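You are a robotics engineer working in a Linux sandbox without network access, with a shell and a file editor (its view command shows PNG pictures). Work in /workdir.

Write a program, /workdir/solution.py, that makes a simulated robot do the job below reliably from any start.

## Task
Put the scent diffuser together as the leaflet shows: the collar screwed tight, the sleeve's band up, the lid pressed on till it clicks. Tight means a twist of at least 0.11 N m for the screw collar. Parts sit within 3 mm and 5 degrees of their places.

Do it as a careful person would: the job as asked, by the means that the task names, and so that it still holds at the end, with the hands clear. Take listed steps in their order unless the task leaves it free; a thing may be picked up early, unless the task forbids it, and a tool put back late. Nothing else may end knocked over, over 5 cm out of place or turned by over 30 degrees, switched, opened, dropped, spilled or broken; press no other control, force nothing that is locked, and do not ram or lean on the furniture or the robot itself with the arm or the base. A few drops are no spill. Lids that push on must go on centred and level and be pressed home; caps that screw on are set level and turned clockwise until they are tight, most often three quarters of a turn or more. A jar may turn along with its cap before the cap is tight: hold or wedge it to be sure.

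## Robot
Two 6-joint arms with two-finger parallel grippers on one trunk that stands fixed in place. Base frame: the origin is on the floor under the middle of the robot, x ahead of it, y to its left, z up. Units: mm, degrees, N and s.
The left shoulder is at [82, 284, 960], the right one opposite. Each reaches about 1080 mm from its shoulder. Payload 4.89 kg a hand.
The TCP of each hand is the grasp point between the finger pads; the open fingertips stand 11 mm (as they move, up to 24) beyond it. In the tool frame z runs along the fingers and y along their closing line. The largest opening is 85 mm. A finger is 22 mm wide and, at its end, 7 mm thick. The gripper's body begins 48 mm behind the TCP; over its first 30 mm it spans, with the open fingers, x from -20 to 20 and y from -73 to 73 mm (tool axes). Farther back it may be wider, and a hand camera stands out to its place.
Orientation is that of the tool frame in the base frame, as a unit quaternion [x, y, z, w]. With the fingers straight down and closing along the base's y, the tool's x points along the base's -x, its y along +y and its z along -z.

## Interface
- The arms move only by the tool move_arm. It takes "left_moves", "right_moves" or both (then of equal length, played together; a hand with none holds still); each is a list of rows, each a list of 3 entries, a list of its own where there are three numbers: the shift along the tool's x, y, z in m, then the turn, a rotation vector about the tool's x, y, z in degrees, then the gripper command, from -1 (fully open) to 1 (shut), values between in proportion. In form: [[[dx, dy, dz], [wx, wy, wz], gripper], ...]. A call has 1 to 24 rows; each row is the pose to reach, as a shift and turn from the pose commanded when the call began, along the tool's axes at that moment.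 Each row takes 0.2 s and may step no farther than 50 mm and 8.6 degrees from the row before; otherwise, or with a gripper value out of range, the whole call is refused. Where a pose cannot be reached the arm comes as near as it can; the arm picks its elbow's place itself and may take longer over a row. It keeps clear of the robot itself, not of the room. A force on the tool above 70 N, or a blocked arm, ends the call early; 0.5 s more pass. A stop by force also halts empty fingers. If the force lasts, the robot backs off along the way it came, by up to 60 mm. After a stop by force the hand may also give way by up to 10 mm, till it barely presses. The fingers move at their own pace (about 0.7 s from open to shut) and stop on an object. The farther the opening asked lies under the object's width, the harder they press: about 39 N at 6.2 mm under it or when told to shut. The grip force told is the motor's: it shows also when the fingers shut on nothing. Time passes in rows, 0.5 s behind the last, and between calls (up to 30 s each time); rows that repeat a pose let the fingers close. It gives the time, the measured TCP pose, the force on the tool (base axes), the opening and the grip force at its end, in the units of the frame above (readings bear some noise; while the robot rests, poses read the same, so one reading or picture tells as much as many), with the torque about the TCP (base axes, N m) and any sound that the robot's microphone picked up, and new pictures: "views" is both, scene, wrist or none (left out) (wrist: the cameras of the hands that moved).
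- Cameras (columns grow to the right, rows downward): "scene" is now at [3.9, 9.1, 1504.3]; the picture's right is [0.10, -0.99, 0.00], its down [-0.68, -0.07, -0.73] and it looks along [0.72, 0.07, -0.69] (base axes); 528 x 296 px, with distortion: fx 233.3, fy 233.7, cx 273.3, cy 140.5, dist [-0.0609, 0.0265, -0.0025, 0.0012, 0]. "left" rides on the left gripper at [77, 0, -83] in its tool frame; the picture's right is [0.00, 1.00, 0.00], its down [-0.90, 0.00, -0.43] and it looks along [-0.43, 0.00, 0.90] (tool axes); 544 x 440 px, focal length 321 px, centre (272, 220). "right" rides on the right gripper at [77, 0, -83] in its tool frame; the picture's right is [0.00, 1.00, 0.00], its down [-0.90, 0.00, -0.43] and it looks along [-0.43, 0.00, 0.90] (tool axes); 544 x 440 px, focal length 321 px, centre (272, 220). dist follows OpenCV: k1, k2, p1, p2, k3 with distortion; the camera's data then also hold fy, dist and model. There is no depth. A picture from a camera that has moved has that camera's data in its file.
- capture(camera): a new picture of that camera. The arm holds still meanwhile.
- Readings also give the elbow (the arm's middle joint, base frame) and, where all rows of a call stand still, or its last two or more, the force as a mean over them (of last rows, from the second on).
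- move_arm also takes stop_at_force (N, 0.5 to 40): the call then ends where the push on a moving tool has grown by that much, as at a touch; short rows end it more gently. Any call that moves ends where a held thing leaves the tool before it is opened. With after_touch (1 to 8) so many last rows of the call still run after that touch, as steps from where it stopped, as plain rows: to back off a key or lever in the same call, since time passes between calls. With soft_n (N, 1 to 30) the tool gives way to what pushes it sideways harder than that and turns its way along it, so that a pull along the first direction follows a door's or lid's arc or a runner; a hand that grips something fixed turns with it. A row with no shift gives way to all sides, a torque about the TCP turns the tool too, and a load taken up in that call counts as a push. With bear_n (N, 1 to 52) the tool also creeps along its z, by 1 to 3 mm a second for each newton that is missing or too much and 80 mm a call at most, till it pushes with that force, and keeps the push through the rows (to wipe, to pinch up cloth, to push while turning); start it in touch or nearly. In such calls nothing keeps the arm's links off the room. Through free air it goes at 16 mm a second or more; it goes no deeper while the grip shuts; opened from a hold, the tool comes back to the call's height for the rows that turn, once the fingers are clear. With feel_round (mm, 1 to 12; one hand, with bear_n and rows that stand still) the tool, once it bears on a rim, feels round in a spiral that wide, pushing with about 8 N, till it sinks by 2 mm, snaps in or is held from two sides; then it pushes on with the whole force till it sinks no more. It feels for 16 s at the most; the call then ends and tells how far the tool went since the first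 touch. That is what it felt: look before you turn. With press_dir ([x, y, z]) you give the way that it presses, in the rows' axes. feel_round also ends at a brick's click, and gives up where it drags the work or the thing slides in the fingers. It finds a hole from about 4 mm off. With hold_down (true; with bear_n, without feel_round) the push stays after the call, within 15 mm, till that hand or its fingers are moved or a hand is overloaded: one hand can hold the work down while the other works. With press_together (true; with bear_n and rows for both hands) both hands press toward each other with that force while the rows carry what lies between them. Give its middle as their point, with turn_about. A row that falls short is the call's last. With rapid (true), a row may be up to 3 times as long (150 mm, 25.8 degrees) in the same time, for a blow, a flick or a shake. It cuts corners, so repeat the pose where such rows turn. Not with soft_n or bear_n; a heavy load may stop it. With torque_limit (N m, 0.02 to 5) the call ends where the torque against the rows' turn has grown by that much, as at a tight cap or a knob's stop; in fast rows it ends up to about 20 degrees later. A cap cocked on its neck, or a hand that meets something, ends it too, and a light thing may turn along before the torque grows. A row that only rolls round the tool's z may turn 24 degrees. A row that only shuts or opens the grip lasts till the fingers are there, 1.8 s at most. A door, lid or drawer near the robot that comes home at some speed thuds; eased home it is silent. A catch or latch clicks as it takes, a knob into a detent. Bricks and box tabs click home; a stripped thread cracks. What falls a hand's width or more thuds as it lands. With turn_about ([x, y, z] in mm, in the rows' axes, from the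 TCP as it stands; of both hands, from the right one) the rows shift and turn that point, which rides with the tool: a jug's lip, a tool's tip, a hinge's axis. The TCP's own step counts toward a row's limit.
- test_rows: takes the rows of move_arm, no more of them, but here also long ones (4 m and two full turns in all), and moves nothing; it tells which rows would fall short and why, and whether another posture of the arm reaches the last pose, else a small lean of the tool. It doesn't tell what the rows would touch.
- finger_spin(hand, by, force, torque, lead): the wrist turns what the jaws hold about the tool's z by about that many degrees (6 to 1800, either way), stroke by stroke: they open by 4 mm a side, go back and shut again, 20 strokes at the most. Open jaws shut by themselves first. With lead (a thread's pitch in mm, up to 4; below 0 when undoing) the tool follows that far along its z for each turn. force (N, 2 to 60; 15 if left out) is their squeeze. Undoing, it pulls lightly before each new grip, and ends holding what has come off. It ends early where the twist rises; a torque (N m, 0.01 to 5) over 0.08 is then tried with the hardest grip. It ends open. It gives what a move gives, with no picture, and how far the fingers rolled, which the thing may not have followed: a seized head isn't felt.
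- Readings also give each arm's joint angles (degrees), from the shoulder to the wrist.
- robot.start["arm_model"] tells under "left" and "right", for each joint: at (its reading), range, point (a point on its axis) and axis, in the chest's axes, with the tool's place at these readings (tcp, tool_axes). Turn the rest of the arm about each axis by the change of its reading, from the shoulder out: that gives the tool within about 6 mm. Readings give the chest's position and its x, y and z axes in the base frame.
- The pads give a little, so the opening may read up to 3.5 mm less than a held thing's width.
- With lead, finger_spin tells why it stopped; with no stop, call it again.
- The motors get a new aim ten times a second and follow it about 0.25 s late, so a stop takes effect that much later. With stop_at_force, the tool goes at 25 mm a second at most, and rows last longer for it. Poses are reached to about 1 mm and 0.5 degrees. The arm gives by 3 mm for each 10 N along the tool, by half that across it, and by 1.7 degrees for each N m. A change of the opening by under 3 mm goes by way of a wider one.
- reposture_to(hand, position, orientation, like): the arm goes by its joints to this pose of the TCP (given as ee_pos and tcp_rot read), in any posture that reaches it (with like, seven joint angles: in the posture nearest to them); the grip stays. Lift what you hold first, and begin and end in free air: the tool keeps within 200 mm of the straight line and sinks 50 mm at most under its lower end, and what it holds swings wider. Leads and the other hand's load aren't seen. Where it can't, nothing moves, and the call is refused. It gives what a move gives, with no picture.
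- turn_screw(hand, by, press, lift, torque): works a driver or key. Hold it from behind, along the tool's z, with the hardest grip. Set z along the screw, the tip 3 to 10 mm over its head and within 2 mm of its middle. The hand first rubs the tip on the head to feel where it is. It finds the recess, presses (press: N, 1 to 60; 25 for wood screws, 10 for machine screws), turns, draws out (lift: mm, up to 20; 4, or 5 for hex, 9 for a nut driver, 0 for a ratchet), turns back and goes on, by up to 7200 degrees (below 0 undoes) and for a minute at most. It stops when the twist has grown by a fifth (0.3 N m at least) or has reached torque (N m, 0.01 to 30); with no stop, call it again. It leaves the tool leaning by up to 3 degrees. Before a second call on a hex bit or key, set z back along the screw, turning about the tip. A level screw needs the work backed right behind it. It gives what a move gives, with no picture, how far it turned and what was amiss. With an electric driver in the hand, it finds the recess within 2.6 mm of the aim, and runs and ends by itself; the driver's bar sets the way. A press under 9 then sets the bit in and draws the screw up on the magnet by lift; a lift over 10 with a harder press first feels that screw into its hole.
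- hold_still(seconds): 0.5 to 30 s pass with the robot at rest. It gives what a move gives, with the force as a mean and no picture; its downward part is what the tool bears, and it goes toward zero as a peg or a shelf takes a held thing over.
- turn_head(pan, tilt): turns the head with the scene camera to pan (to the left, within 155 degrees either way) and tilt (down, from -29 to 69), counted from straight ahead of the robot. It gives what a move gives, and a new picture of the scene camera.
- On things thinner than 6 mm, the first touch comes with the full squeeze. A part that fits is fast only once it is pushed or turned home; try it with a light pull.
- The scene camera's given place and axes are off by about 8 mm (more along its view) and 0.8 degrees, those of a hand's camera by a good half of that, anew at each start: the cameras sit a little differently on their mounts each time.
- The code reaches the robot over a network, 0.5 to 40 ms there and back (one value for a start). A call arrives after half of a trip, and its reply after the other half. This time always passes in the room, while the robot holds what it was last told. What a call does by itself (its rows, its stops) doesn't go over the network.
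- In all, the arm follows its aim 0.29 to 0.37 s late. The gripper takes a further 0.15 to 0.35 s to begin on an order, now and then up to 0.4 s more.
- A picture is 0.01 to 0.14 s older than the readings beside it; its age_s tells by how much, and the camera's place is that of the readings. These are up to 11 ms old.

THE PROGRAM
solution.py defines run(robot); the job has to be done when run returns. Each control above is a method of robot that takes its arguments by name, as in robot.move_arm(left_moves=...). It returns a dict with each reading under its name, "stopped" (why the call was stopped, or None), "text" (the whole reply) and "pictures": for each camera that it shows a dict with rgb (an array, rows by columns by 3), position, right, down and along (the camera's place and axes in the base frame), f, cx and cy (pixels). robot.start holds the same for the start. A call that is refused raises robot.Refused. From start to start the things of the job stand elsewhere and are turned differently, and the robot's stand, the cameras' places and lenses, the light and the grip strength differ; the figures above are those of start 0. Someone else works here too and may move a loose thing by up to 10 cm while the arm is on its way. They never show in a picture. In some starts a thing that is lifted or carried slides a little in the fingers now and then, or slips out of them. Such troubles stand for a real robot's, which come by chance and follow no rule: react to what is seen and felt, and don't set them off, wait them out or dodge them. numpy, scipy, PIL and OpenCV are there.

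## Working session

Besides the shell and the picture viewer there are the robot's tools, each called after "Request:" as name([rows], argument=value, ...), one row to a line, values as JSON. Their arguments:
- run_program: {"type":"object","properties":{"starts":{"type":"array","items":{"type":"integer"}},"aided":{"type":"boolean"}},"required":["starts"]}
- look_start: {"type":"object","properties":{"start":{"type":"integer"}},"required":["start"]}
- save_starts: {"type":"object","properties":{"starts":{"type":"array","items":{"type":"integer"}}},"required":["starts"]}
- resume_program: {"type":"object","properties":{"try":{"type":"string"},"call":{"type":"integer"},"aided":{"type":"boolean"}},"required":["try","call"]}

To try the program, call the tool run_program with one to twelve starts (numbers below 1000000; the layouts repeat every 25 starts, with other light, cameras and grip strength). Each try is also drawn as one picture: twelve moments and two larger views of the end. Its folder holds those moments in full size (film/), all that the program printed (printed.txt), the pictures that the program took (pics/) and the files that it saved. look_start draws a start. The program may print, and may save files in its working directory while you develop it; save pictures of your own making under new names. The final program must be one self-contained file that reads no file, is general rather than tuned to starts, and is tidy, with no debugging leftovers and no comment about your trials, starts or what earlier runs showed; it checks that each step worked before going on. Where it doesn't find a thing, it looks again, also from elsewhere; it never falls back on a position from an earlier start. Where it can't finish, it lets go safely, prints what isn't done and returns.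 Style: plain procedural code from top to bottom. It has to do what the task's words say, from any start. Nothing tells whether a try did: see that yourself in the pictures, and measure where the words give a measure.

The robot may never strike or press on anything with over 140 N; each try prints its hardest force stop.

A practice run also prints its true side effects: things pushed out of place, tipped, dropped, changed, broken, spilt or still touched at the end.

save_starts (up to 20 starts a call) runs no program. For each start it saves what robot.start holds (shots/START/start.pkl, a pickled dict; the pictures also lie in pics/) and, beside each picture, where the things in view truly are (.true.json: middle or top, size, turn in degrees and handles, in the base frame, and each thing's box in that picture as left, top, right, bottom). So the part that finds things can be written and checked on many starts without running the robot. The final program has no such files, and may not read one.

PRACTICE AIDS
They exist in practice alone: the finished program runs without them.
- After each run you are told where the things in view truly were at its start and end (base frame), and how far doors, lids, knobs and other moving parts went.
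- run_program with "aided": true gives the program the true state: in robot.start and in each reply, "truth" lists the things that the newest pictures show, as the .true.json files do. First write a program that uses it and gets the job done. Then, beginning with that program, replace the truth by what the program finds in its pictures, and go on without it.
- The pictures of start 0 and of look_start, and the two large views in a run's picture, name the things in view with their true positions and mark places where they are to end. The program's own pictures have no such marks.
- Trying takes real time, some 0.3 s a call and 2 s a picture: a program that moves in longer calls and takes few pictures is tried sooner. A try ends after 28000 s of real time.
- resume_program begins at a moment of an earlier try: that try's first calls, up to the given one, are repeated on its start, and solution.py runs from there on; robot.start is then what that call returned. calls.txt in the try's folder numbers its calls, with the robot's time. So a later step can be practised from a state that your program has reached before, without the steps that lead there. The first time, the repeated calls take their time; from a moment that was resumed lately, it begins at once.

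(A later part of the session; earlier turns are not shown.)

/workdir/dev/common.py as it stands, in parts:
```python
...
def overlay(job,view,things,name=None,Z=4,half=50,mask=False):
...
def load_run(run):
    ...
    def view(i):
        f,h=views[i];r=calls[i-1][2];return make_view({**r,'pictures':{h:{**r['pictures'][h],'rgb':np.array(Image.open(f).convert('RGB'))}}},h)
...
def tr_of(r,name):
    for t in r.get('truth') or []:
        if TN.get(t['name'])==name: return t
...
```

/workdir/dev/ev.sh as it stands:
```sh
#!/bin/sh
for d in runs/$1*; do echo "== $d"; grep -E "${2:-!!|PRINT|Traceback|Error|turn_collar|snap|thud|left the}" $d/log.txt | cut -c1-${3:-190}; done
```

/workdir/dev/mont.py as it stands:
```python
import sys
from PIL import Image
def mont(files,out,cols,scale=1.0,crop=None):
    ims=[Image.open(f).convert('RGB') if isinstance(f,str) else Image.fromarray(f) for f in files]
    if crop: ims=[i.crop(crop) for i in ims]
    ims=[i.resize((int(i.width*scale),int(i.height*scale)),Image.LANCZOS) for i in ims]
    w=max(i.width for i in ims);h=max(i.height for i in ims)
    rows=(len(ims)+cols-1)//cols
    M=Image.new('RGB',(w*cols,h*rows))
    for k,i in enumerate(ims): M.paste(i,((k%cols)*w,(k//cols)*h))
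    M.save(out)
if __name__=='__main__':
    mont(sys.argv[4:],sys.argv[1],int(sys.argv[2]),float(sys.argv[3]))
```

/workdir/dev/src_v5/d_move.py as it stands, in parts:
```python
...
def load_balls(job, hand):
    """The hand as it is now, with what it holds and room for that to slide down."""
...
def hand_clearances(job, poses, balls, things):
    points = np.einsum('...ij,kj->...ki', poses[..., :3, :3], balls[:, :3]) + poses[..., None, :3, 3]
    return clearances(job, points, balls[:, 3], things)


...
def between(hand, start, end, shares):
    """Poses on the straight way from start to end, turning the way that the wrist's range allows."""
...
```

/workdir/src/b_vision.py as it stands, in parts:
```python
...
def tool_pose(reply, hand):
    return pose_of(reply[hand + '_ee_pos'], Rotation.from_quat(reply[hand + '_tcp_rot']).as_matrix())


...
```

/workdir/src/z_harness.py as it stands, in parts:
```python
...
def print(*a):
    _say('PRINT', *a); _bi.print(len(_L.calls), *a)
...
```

```bash
cd /workdir && sh dev/ev.sh 035_start97 '.' 160 | awk '$1>=165 && $1<=345' | grep -v -E 'measure base' | head -60
```

```text
165   343 INJECT collar row 4 of 10 call 2
166   346 !! TRUTH collar slid [-52.8  77.8 127.3] to [808.0, 37.0, 748.0] tilt 0 -> 180 down [ 0. -0.  1.]
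166   346    call right [784.5, -53.4, 894.6] F [-0.2, -0.2, 0.0] T [-0.05, 0.01, 0.01] gap 0.0 thud  
166   346 PRINT Setback: the collar is no longer between the fingers
182   372 search collar [-0.3  0.2  0.1] lean 180.0/180 0.86 
192   398 search collar [ 0.   0.5 -0.2] lean 180.0/180 0.89 
192   398 examine collar [ 0.   0.5 -0.2] lean 180.0/180 
192   398 plan_mounting collar None 
192   398 plan_stopover collar ('left', 192, 420, -55, array([641.5 , -51.75, 752.9 ]), array([0.87, 0.5 , 0.  ])) (1s)
196   409 measure collar [ 0.2  0.5 -0.2] lean 180.0/180 0.87 
198   413 measure collar [0.  0.5 0.1] lean 180.0/180 0.88 
199   417    call left [823.2, 63.4, 776.7] F [-0.7, -0.7, 0.2] T [-0.01, 0.01, -0.02] gap 47.1  the force on the tool changed by 
199   417 PRINT Setback: the hand met something on its way to the collar
213   447 search collar [ 0.5  0.3 -0.7] lean 180.0/180 0.87 
223   468 search collar [ 0.2  0.4 -0.2] lean 180.0/180 0.89 
223   468 examine collar [ 0.2  0.4 -0.2] lean 180.0/180 
223   468 plan_mounting collar None 
223   468 plan_stopover collar ('left', 213, 240, 40, array([ 656.25, -102.5 ,  752.9 ]), array([0.5 , 0.87, 0.  ])) (2s)
227   480 measure collar [-0.   0.5 -0.1] lean 180.0/180 0.87 
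229   487 measure collar [ 0.1  0.4 -0.2] lean 180.0/180 0.88 
230   491    call left [817.2, 50.7, 773.0] F [0.1, 0.6, -0.8] T [0.0, -0.01, 0.04] gap 47.1  the force on the tool changed by 
230   491 PRINT Setback: the hand met something on its way to the collar
243   514 search collar [ 0.1 -0.1 -1.3] lean 0.0/180 0.85 
243   514 plan_mounting collar ('right', 61, 30, 0) 
253   540 measure collar [-1.1 -1.4 -2.9] lean 0.0/180 0.80 
253   540 PRINT Setback: the collar lies the other way round
265   563 search collar [-0.   0.4  0.2] lean 180.0/180 0.89 
275   590 search collar [ 0.1  0.4 -0.1] lean 180.0/180 0.89 
275   590 examine collar [ 0.1  0.4 -0.1] lean 180.0/180 
275   590 plan_mounting collar None 
275   590 plan_stopover collar ('left', 217, 60, -55, array([641.5 , -51.75, 752.9 ]), array([0.87, 0.5 , 0.  ])) (2s)
279   602 measure collar [ 0.2  0.4 -0.9] lean 180.0/180 0.87 
281   606 measure collar [-0.   0.4 -0.3] lean 180.0/180 0.89 
282   610    call left [823.2, 63.6, 777.0] F [0.5, 0.1, 0.2] T [-0.02, 0.0, -0.05] gap 47.2  the force on the tool changed by 
282   610 PRINT Setback: the hand met something on its way to the collar
297   642 search collar [ 0.7  0.1 -1.6] lean 180.0/180 0.88 
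305   661 search collar [-0.1  0.3 -0.2] lean 180.0/180 0.88 
305   661 examine collar [-0.1  0.3 -0.2] lean 180.0/180 
305   661 plan_mounting collar None 
305   661 plan_stopover collar ('left', 238, -120, 40, array([ 656.25, -102.5 ,  752.9 ]), array([0.5 , 0.87, 0.  ])) (2s)
309   673 measure collar [ 0.   0.3 -0.3] lean 180.0/180 0.86 
312   680 measure collar [ 0.   0.3 -0.2] lean 180.0/180 0.88 
314   686    call left [814.0, 46.9, 769.0] F [-0.1, 0.0, 2.4] T [0.18, -0.07, 0.03] gap 47.2  the force on the tool changed by 
319   692 pick_up collar [-0.  -0.2 -0.2] lean 180.0/180 gap 27.6 
324   702 follow_slide collar False [-0.4 -0.1 -0.4] lean 89.9/90 0.58 
330   711    call left [649.9, -114.3, 764.9] F [0.4, 0.3, 1.2] T [0.04, 0.0, 0.01] gap 27.6  the force on the tool changed by 
332   714 set_down done 
345   745 search collar [ 0.  -0.8  0.6] lean 89.6/90 0.73 
345   745 examine collar [ 0.  -0.8  0.6] lean 89.6/90 (2s)
345   745 plan_mounting collar ('left', 161, 60, -25) 
```

```bash
cd /workdir && cat > dev/calls.py <<'E'
exec(open('dev/common.py').read())
R=load_run(sys.argv[1])
for i in range(int(sys.argv[2]),int(sys.argv[3])+1):
    n,k,r,st=R.calls[i-1];h='left' if 'left_moves' in k else 'right';T=tool_pose(r,h)
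    name=st['held'];t=name and tr_of(r,name)
    print(i,'%.1f'%r['clock'],h[0],len(k.get(h+'_moves',[])),r[h+'_ee_pos'],'z',T[:3,2],'F',r[h+'_force'],'T',r[h+'_wrist_torque'],'gap',r[h+'_finger_gap'],r[h+'_finger_force'],{a:b for a,b in k.items() if 'moves' not in a and a!='press_dir'},(r['stopped'] or '')[:110],r.get('heard') or '',t and (t['centre'],t['tilt']) or '')
E
python3 dev/calls.py 035_start102 140 148; python3 dev/calls.py 035_start102 101 103;  python3 dev/calls.py 035_start97 198 200; python3 dev/calls.py 035_start97 229 231; python3 dev/calls.py 035_start97 313 319
```

```text
140 360.7 l 2 [716.0, -104.3, 772.4] z [-0.  0. -1.] F [-0.4, -0.5, 0.5] T [0.01, -0.01, 0.01] gap 52.5 0.1 {}   
141 361.8 l 2 [714.7, -103.4, 771.2] z [-0.  0. -1.] F [-0.8, -0.5, -0.2] T [-0.03, 0.03, -0.02] gap 52.5 0.1 {}   
142 362.8 l 2 [715.5, -103.4, 771.3] z [ 0. -0. -1.] F [0.0, -0.5, -0.2] T [0.01, 0.01, 0.0] gap 52.5 0.2 {}   
143 365.1 l 2 [715.4, -103.6, 771.3] z [ 0.01 -0.   -1.  ] F [0.4, -1.1, 0.4] T [0.03, -0.02, 0.0] gap 31.7 42.2 {}   
144 367.4 l 8 [715.7, -104.2, 835.3] z [ 0. -0. -1.] F [0.8, -1.1, -0.8] T [-0.01, 0.02, 0.0] gap 31.7 43.1 {}   ([720.0, -100.0, 798.0], 60)
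145 371.2 l 16 [852.3, 85.0, 837.1] z [-0.   -0.01 -1.  ] F [-4.5, -4.3, 5.6] T [-0.14, 0.15, 0.04] gap 31.7 42.9 {}   ([852.0, 91.0, 799.0], 59)
146 372.2 l 2 [851.6, 86.9, 835.2] z [ 0.01 -0.01 -1.  ] F [-3.6, -6.5, 8.1] T [-0.07, 0.03, -0.01] gap 31.7 43.1 {}   ([852.0, 93.0, 798.0], 59)
147 374.3 l 7 [852.8, 87.1, 800.9] z [ 0.  0. -1.] F [-4.4, -6.3, 17.5] T [0.26, 0.23, 0.14] gap 31.7 42.7 {}   ([853.0, 97.0, 765.0], 71)
148 375.1 l 1 [853.0, 87.3, 800.7] z [ 0.  0. -1.] F [-3.4, -5.8, 17.8] T [0.27, 0.21, 0.12] gap 31.7 42.6 {'views': 'wrist'}   ([853.0, 97.0, 765.0], 71)
101 256.8 l 1 [666.9, -137.8, 823.6] z [ 0.46  0.45 -0.77] F [-19.4, 32.6, 11.8] T [-1.91, 0.5, -4.15] gap 52.6 0.2 {'views': 'wrist'}   
102 258.5 l 15 [667.5, -138.7, 821.2] z [ 0.47  0.43 -0.77] F [0.6, 1.0, 0.0] T [0.01, -0.02, -0.01] gap 52.6 0.0 {'stop_at_force': 4} stopped in row 2 (left hand): the force on the tool changed by as much as was asked; the commanded pose now li  
103 260.0 l 2 [667.7, -138.3, 822.4] z [ 0.46  0.44 -0.77] F [-1.4, 2.6, 0.9] T [-0.1, -0.01, -0.31] gap 67.1 0.0 {}   
198 413.1 l 1 [842.2, 98.6, 804.0] z [-0.4  -0.71 -0.57] F [0.3, 1.2, -0.1] T [0.03, 0.0, 0.01] gap 47.1 0.0 {'views': 'wrist'}   
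199 416.8 l 15 [823.2, 63.4, 776.7] z [-0.41 -0.71 -0.58] F [-0.7, -0.7, 0.2] T [-0.01, 0.01, -0.02] gap 47.1 0.0 {'stop_at_force': 4} stopped in row 14 (left hand): the force on the tool changed by as much as was asked; the commanded pose now l  
200 418.5 l 2 [823.2, 63.6, 776.8] z [-0.41 -0.71 -0.58] F [-0.7, 0.1, 0.3] T [0.05, -0.04, 0.02] gap 61.1 0.0 {}   
229 486.8 l 1 [835.1, 85.4, 820.4] z [-0.32 -0.56 -0.77] F [-0.4, 0.8, 0.1] T [-0.02, 0.0, -0.02] gap 47.1 0.1 {'views': 'wrist'}   
230 491.0 l 15 [817.2, 50.7, 773.0] z [-0.32 -0.56 -0.77] F [0.1, 0.6, -0.8] T [0.0, -0.01, 0.04] gap 47.1 0.1 {'stop_at_force': 4} stopped in row 15 (left hand): the force on the tool changed by as much as was asked; the commanded pose now l  
231 492.7 l 2 [817.2, 50.8, 773.1] z [-0.32 -0.56 -0.77] F [-0.6, -0.1, 0.6] T [0.01, -0.02, 0.0] gap 61.3 0.1 {}   
313 683.8 l 15 [816.4, 49.5, 772.1] z [-0.32 -0.55 -0.77] F [0.3, -0.8, 0.2] T [0.04, -0.05, -0.02] gap 47.2 0.0 {'stop_at_force': 4}   
314 685.8 l 4 [814.0, 46.9, 769.0] z [-0.31 -0.55 -0.77] F [-0.1, 0.0, 2.4] T [0.18, -0.07, 0.03] gap 47.2 0.1 {'stop_at_force': 4} stopped in row 4 (left hand): the force on the tool changed by as much as was asked; the commanded pose now li  
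315 686.9 l 2 [813.4, 47.2, 768.9] z [-0.32 -0.55 -0.77] F [1.0, -0.4, 3.2] T [0.43, -0.22, -0.11] gap 47.2 0.1 {}   
316 688.0 l 2 [813.4, 47.2, 768.9] z [-0.32 -0.55 -0.77] F [0.2, -1.5, 3.6] T [0.44, -0.27, -0.07] gap 47.2 0.0 {}   
317 689.0 l 2 [814.2, 46.6, 768.6] z [-0.32 -0.56 -0.77] F [-0.1, 1.9, 4.2] T [0.43, -0.24, 0.12] gap 47.2 0.1 {}   
318 690.1 l 2 [814.4, 46.5, 767.9] z [-0.31 -0.56 -0.77] F [-0.4, 3.2, 4.2] T [0.51, -0.3, 0.2] gap 47.2 0.1 {}   
319 691.8 l 2 [814.4, 46.3, 768.2] z [-0.32 -0.56 -0.77] F [0.3, 3.4, 5.0] T [0.48, -0.32, 0.26] gap 27.6 34.0 {}   
```

```bash
cd /workdir && cat > dev/t_dip.py <<'E'
exec(open('dev/common.py').read())
for run in sorted(glob.glob('runs/029*')+glob.glob('runs/028*')+glob.glob('runs/035*')):
    R=load_run(run[5:]);out=[];big=[]
    for i,(n,k,r,st) in enumerate(R.calls,1):
        if n!='move_arm' or i<3: continue
        h='left' if 'left_moves' in k else 'right'
        F=np.linalg.norm(r[h+'_force'])
        if F>9 and 'bear_n' not in k and not any('bear_n' in R.calls[j][1] for j in range(i-4,i)): big.append((i,round(F)))
        if len(st['level'])<2 or len(k[h+'_moves'])<4 or 'bear_n' in k: continue
        job=R.job(i);a=tool_pose(R.calls[i-2][2],h);b=tool_pose(r,h)
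        poses,_=between(h,a,b,np.linspace(0,1,12))
        dip=hand_clearances(job,poses,load_balls(job,h),{})[2]
        if dip.max()>0: out.append('%d%s%s:%d'%(i,'g'*('stop_at_force' in k),'H'*bool(job.held),dip.max()))
    print(run[5:],' '.join(out[:22]),'| F',big[:8])
E
python3 dev/t_dip.py | cut -c1-260
```

```text
Traceback (most recent call last):
  File "/workdir/dev/t_dip.py", line 12, in <module>
    dip=hand_clearances(job,poses,load_balls(job,h),{})[2]
                                  ~~~~~~~~~~^^^^^^^
  File "/workdir/src/d_move.py", line 52, in load_balls
    slid = points + np.multiply(downward(job, hand), RISE[job.held] - 24)
                                ~~~~~~~~^^^^^^^^^^^
  File "/workdir/src/d_move.py", line 206, in downward
    return (-job.aim[hand][2, :3]).tolist()
             ^^^^^^^
AttributeError: 'types.SimpleNamespace' object has no attribute 'aim'
```

```bash
cd /workdir && sed -i 's/job=R.job(i);a=/job=R.job(i);job.aim={h:tool_pose(r,h)};a=/' dev/t_dip.py && python3 dev/t_dip.py | cut -c1-260; cat dev/t_plan.py
```

```text
028_start72 238g:11 245H:3 267:6 269:7 271:26 273g:22 277H:27 | F []
028_start73 344:63 347g:66 349:83 350:29 | F []
028_start74 46:13 48:13 52g:24 53g:30 55H:17 228:4 230:29 261:4 263:28 | F []
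028_start75 355g:1 362H:6 387g:5 391H:6 | F []
028_start76  | F []
028_start77 50:2 61H:0 78:1 80:2 82:43 84g:106 87H:83 88H:21 168g:21 175H:28 | F []
028_start78 97H:9 101gH:27 102gH:29 104:29 110:19 112g:51 115H:55 116H:30 117H:38 123gH:56 124gH:59 126:59 127:44 191:9 193:15 195g:20 202H:26 | F []
028_start79  | F []
028_start80 51:13 55g:14 59H:20 106:12 108:12 110:18 112g:81 113g:88 119H:61 217H:2 | F []
028_start81 55:5 57:22 59g:76 65H:63 66H:1 118:13 120:6 | F []
028_start82 53g:14 54g:20 56H:20 230:3 | F []
028_start83 113:8 115:8 119g:20 120g:45 126H:26 | F []
029_start84 140g:40 | F []
029_start85 53g:28 60H:19 | F []
029_start86 49:3 52:3 129:11 131:9 136H:36 | F []
029_start87 99:10 101:7 218:3 220:12 222g:11 223g:18 226H:18 | F []
029_start88 52g:2 58H:2 215:5 217:15 219g:20 220g:26 222H:26 | F []
029_start89 142:12 146g:23 149H:28 312:5 314:0 316g:40 323H:46 | F []
029_start90 54:5 122g:23 126H:29 | F []
029_start91 114:10 118g:21 119g:27 121H:27 144:11 148g:22 155H:27 309:2 | F []
029_start92  | F []
029_start93 110:10 112:10 243:3 | F []
029_start94 284:6 289g:19 290g:26 296H:26 | F []
029_start95 110:11 112g:13 | F []
035_start102 61g:2 64H:1 84:3 87:3 98:63 99:65 100:65 102g:66 104:62 105:1 123:3 125:3 216gH:6 244gH:21 245gH:25 247:26 269gH:23 270gH:23 337H:67 339H:73 345gH:100 348gH:114 | F [(98, 20), (99, 33), (100, 38), (101, 40), (146, 11), (147, 19), (148, 19), (149, 
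035_start104 147:1 167:54 170g:76 172:88 173:50 205:1 405:2 | F []
035_start105 62g:28 65H:34 143:16 147:12 149:45 151g:92 158H:91 318:8 321:7 377:0 379:7 382:7 414:10 416:9 475:2 477:9 480:9 534:8 536:8 538:3 542:3 643:10 | F []
035_start106 47:6 49:2 51g:53 52g:59 55H:34 | F []
035_start107 55g:14 61H:20 312:1 315g:2 318H:1 | F [(63, 12), (64, 16), (65, 16)]
035_start108 289gH:4 290H:4 473:11 475:11 496:11 498:11 | F []
035_start109 120:1 122g:5 320:9 324:9 375:10 379:7 382:9 386:9 417:11 420:11 432:8 435:10 438:10 442:9 474:12 477:12 480:11 513:10 516:9 518:9 | F []
035_start110 50g:27 51g:33 53H:20 54H:65 56:25 68:6 71:4 73:4 75:4 82:4 84:4 86:16 87:90 89g:117 96H:134 97H:37 225:12 227:12 231g:0 235H:47 | F []
035_start111 141:11 | F []
035_start97 197:64 199g:69 201:69 202:56 228:48 230g:95 232:95 233:41 280:64 282g:69 284:69 285:57 310:48 313g:95 314g:98 320H:99 322H:7 323H:63 329gH:79 330gH:85 332:98 333:68 | F []
exec(open('dev/common.py').read())
def states():
    seen=set()
    for run in sorted(glob.glob('runs/0[1-9][0-9]_start*'),reverse=True):
        S=int(run.split('start')[1])%25
        if S in seen or not os.path.exists(run+'/calls.pkl') or run[5:8] in ('017','019','020','021','022'): continue
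        try: calls,room=pickle.load(open(run+'/calls.pkl','rb'))
        except Exception: continue
        st=[c for c in calls if c[3] and len(c[3].get('level',()))==2 and len(c[3]['things'])==7]
        if not st: continue
        seen.add(S);c=st[0]
        yield S,SimpleNamespace(**c[3],room=regrid(calls,room),doubted=[],missed={h:[] for h in SIDE},reply=c[2],setbacks=0)
if __name__=='__main__' and sys.argv[1]=='normal':
  for S,job in sorted(states(),key=lambda x:x[0]):
    out=[]
    for n in ORDER:
        p=plan_mounting(job,n,job.things[n]);out.append('%s:%s'%(n[:2],p and '%s %3.0f t%d'%(p.hand[0],p.cost,p.tilt)))
        job.things.pop(n);job.mounted[n]=pose_of(UP*HOME[n])
        if n=='collar': s=plan_strokes(job,scene(job)['collar']);out.append('%s t%d s%d'%(s[0][0],s[1],s[3]))
    print(S,' | '.join(out))
if __name__=='__main__' and sys.argv[1]=='lying':
  import collections
  g=np.random.default_rng(int(sys.argv[2]));C=collections.Counter();tm=0
  for S,job in sorted(states(),key=lambda x:x[0]):
    for n in ('sleeve','collar'):
        if lean(job.things[n])>90: job.things[n]=flipped(n,job.things[n])
    for n in ORDER:
        home=job.things.pop(n)
        for tilt in [t for t in LEANS[n] if t]:
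            for _ in range(100):
                a=g.uniform(0,6.28);p=shifted(resting(n,tilt,g.uniform(0,360)),[*(home[:2,3]+g.uniform(0,90)*np.array([np.cos(a),np.sin(a)])),job.table])
                pts=outward(p,outline(n,UP)[:,:3])
                if room_around(job,n,pts).min()>0.1: break
            job.things[n]=p;chain=''
            for _ in range(4):
                t0=time.time()
                pl=plan_mounting(job,n,job.things[n])
                if pl: chain+='M';break
                so=plan_stopover(job,n,job.things[n]);tm=max(tm,time.time()-t0)
                if not so: chain+='D';break
                chain+='s';job.things[n]=so[1]
            C[n,tilt,chain]+=1
            if chain[-1]!='M': print(S,n,tilt,chain,middle_of(n,p).round(),'room %.0f'%room_around(job,n,pts).min(),flush=True)
            job.things.pop(n)
        job.mounted[n]=pose_of(UP*HOME[n])
  for k in sorted(C): print(k,C[k])
  print(tm)
if __name__=='__main__' and sys.argv[1]=='nozzle':
  import collections
  g=np.random.default_rng(int(sys.argv[2]));C=collections.Counter();n='nozzle';ims=[]
  for S,job in sorted(states(),key=lambda x:x[0]):
    for m in ('sleeve','collar'):
        if lean(job.things[m])>90: job.things[m]=flipped(m,job.things[m])
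    job.things.pop('flask');job.mounted['flask']=pose_of(UP*10);home=job.things.pop(n)
    for rep in range(3):
        for _ in range(100):
            a=g.uniform(0,6.28);p=shifted(resting(n,96,g.uniform(0,360)),[*(home[:2,3]+g.uniform(30,110)*np.array([np.cos(a),np.sin(a)])),job.table])
            pts=outward(p,outline(n,UP)[:,:3])
            if room_around(job,n,pts).min()>0.1: break
        ways=ways_to_take(job,n,p);job.things[n]=p
        ok=bool(plan_mounting(job,n,p) or plan_stopover(job,n,job.things[n]))
        sv=job.things;job.things={n:p,'base':shifted(sv['base'],[-2000,0,0])};free=len(ways_to_take(job,n,p));job.things=sv
        C[ok,len(ways)>0,free>0]+=1
        if not ok: print(S,middle_of(n,p).round(),'hd %.0f'%bearing(p[:,2]),'block',(job.things['block'][:2,3]-middle_of(n,p)[:2]).round(),'room %.0f'%room_around(job,n,pts).min(),len(ways),free,flush=True)
        job.things.pop(n)
  print(C)
```

```bash
cd /workdir && python3 - <<'E'
exec(open('dev/common.py').read())
R=load_run('035_start97')
ims=[overlay(R.job(i),R.view(i),R.job(i).things,Z=1) for i in (sorted(k for k in R.views if k<=182)[-3],196,198,229)]
Image.fromarray(np.vstack([np.hstack(ims[:2]),np.hstack(ims[2:])])).save('dev/o.png')
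print({t['name']:(t['centre'],t.get('size')) for c in R.calls[:230] for t in c[2].get('truth') or []})
E
```

```text
{'diffuser base': ([783.0, -54.0, 759.0], [104.0, 104.0, 38.0]), 'square flask': ([783.0, -55.0, 783.0], [32.0, 32.0, 66.0]), 'mist nozzle': ([783.0, -54.0, 808.0], [17.0, 17.0, 70.0]), 'diffuser sleeve': ([722.0, 64.0, 787.0], [56.0, 56.0, 95.0]), 'screw collar': ([808.0, 37.0, 748.0], [28.0, 28.0, 15.0]), 'diffuser lid': ([766.0, -267.0, 754.0], [56.0, 56.0, 29.0]), 'face cloth': ([619.0, -495.0, 853.0], None), 'small spray bottle trigger': ([825.0, -612.0, 1030.0], None), 'folded teal t-shirt': ([975.0, 163.0, 750.0], [189.0, 229.0, 21.0]), 'drying block': ([958.0, -97.0, 765.0], [50.0, 50.0, 50.0]), 'leaflet': ([1074.0, -274.0, 873.0], [420.0, 193.0, 265.0]), 'orange oil bottle': ([1314.0, -98.0, 775.0], [27.0, 27.0, 70.0]), 'cedar oil bottle': ([1342.0, -69.0, 775.0], [27.0, 27.0, 70.0]), 'pine oil bottle': ([1363.0, -119.0, 775.0], [27.0, 27.0, 70.0]), 'mint oil bottle': ([1370.0, -41.0, 775.0], [27.0, 27.0, 70.0]), 'sage oil bottle': ([1392.0, -91.0, 775.0], [27.0, 27.0, 70.0]), 'small spray bottle': ([803.0, -634.0, 962.0], [99.0, 52.0, 225.0])}
```

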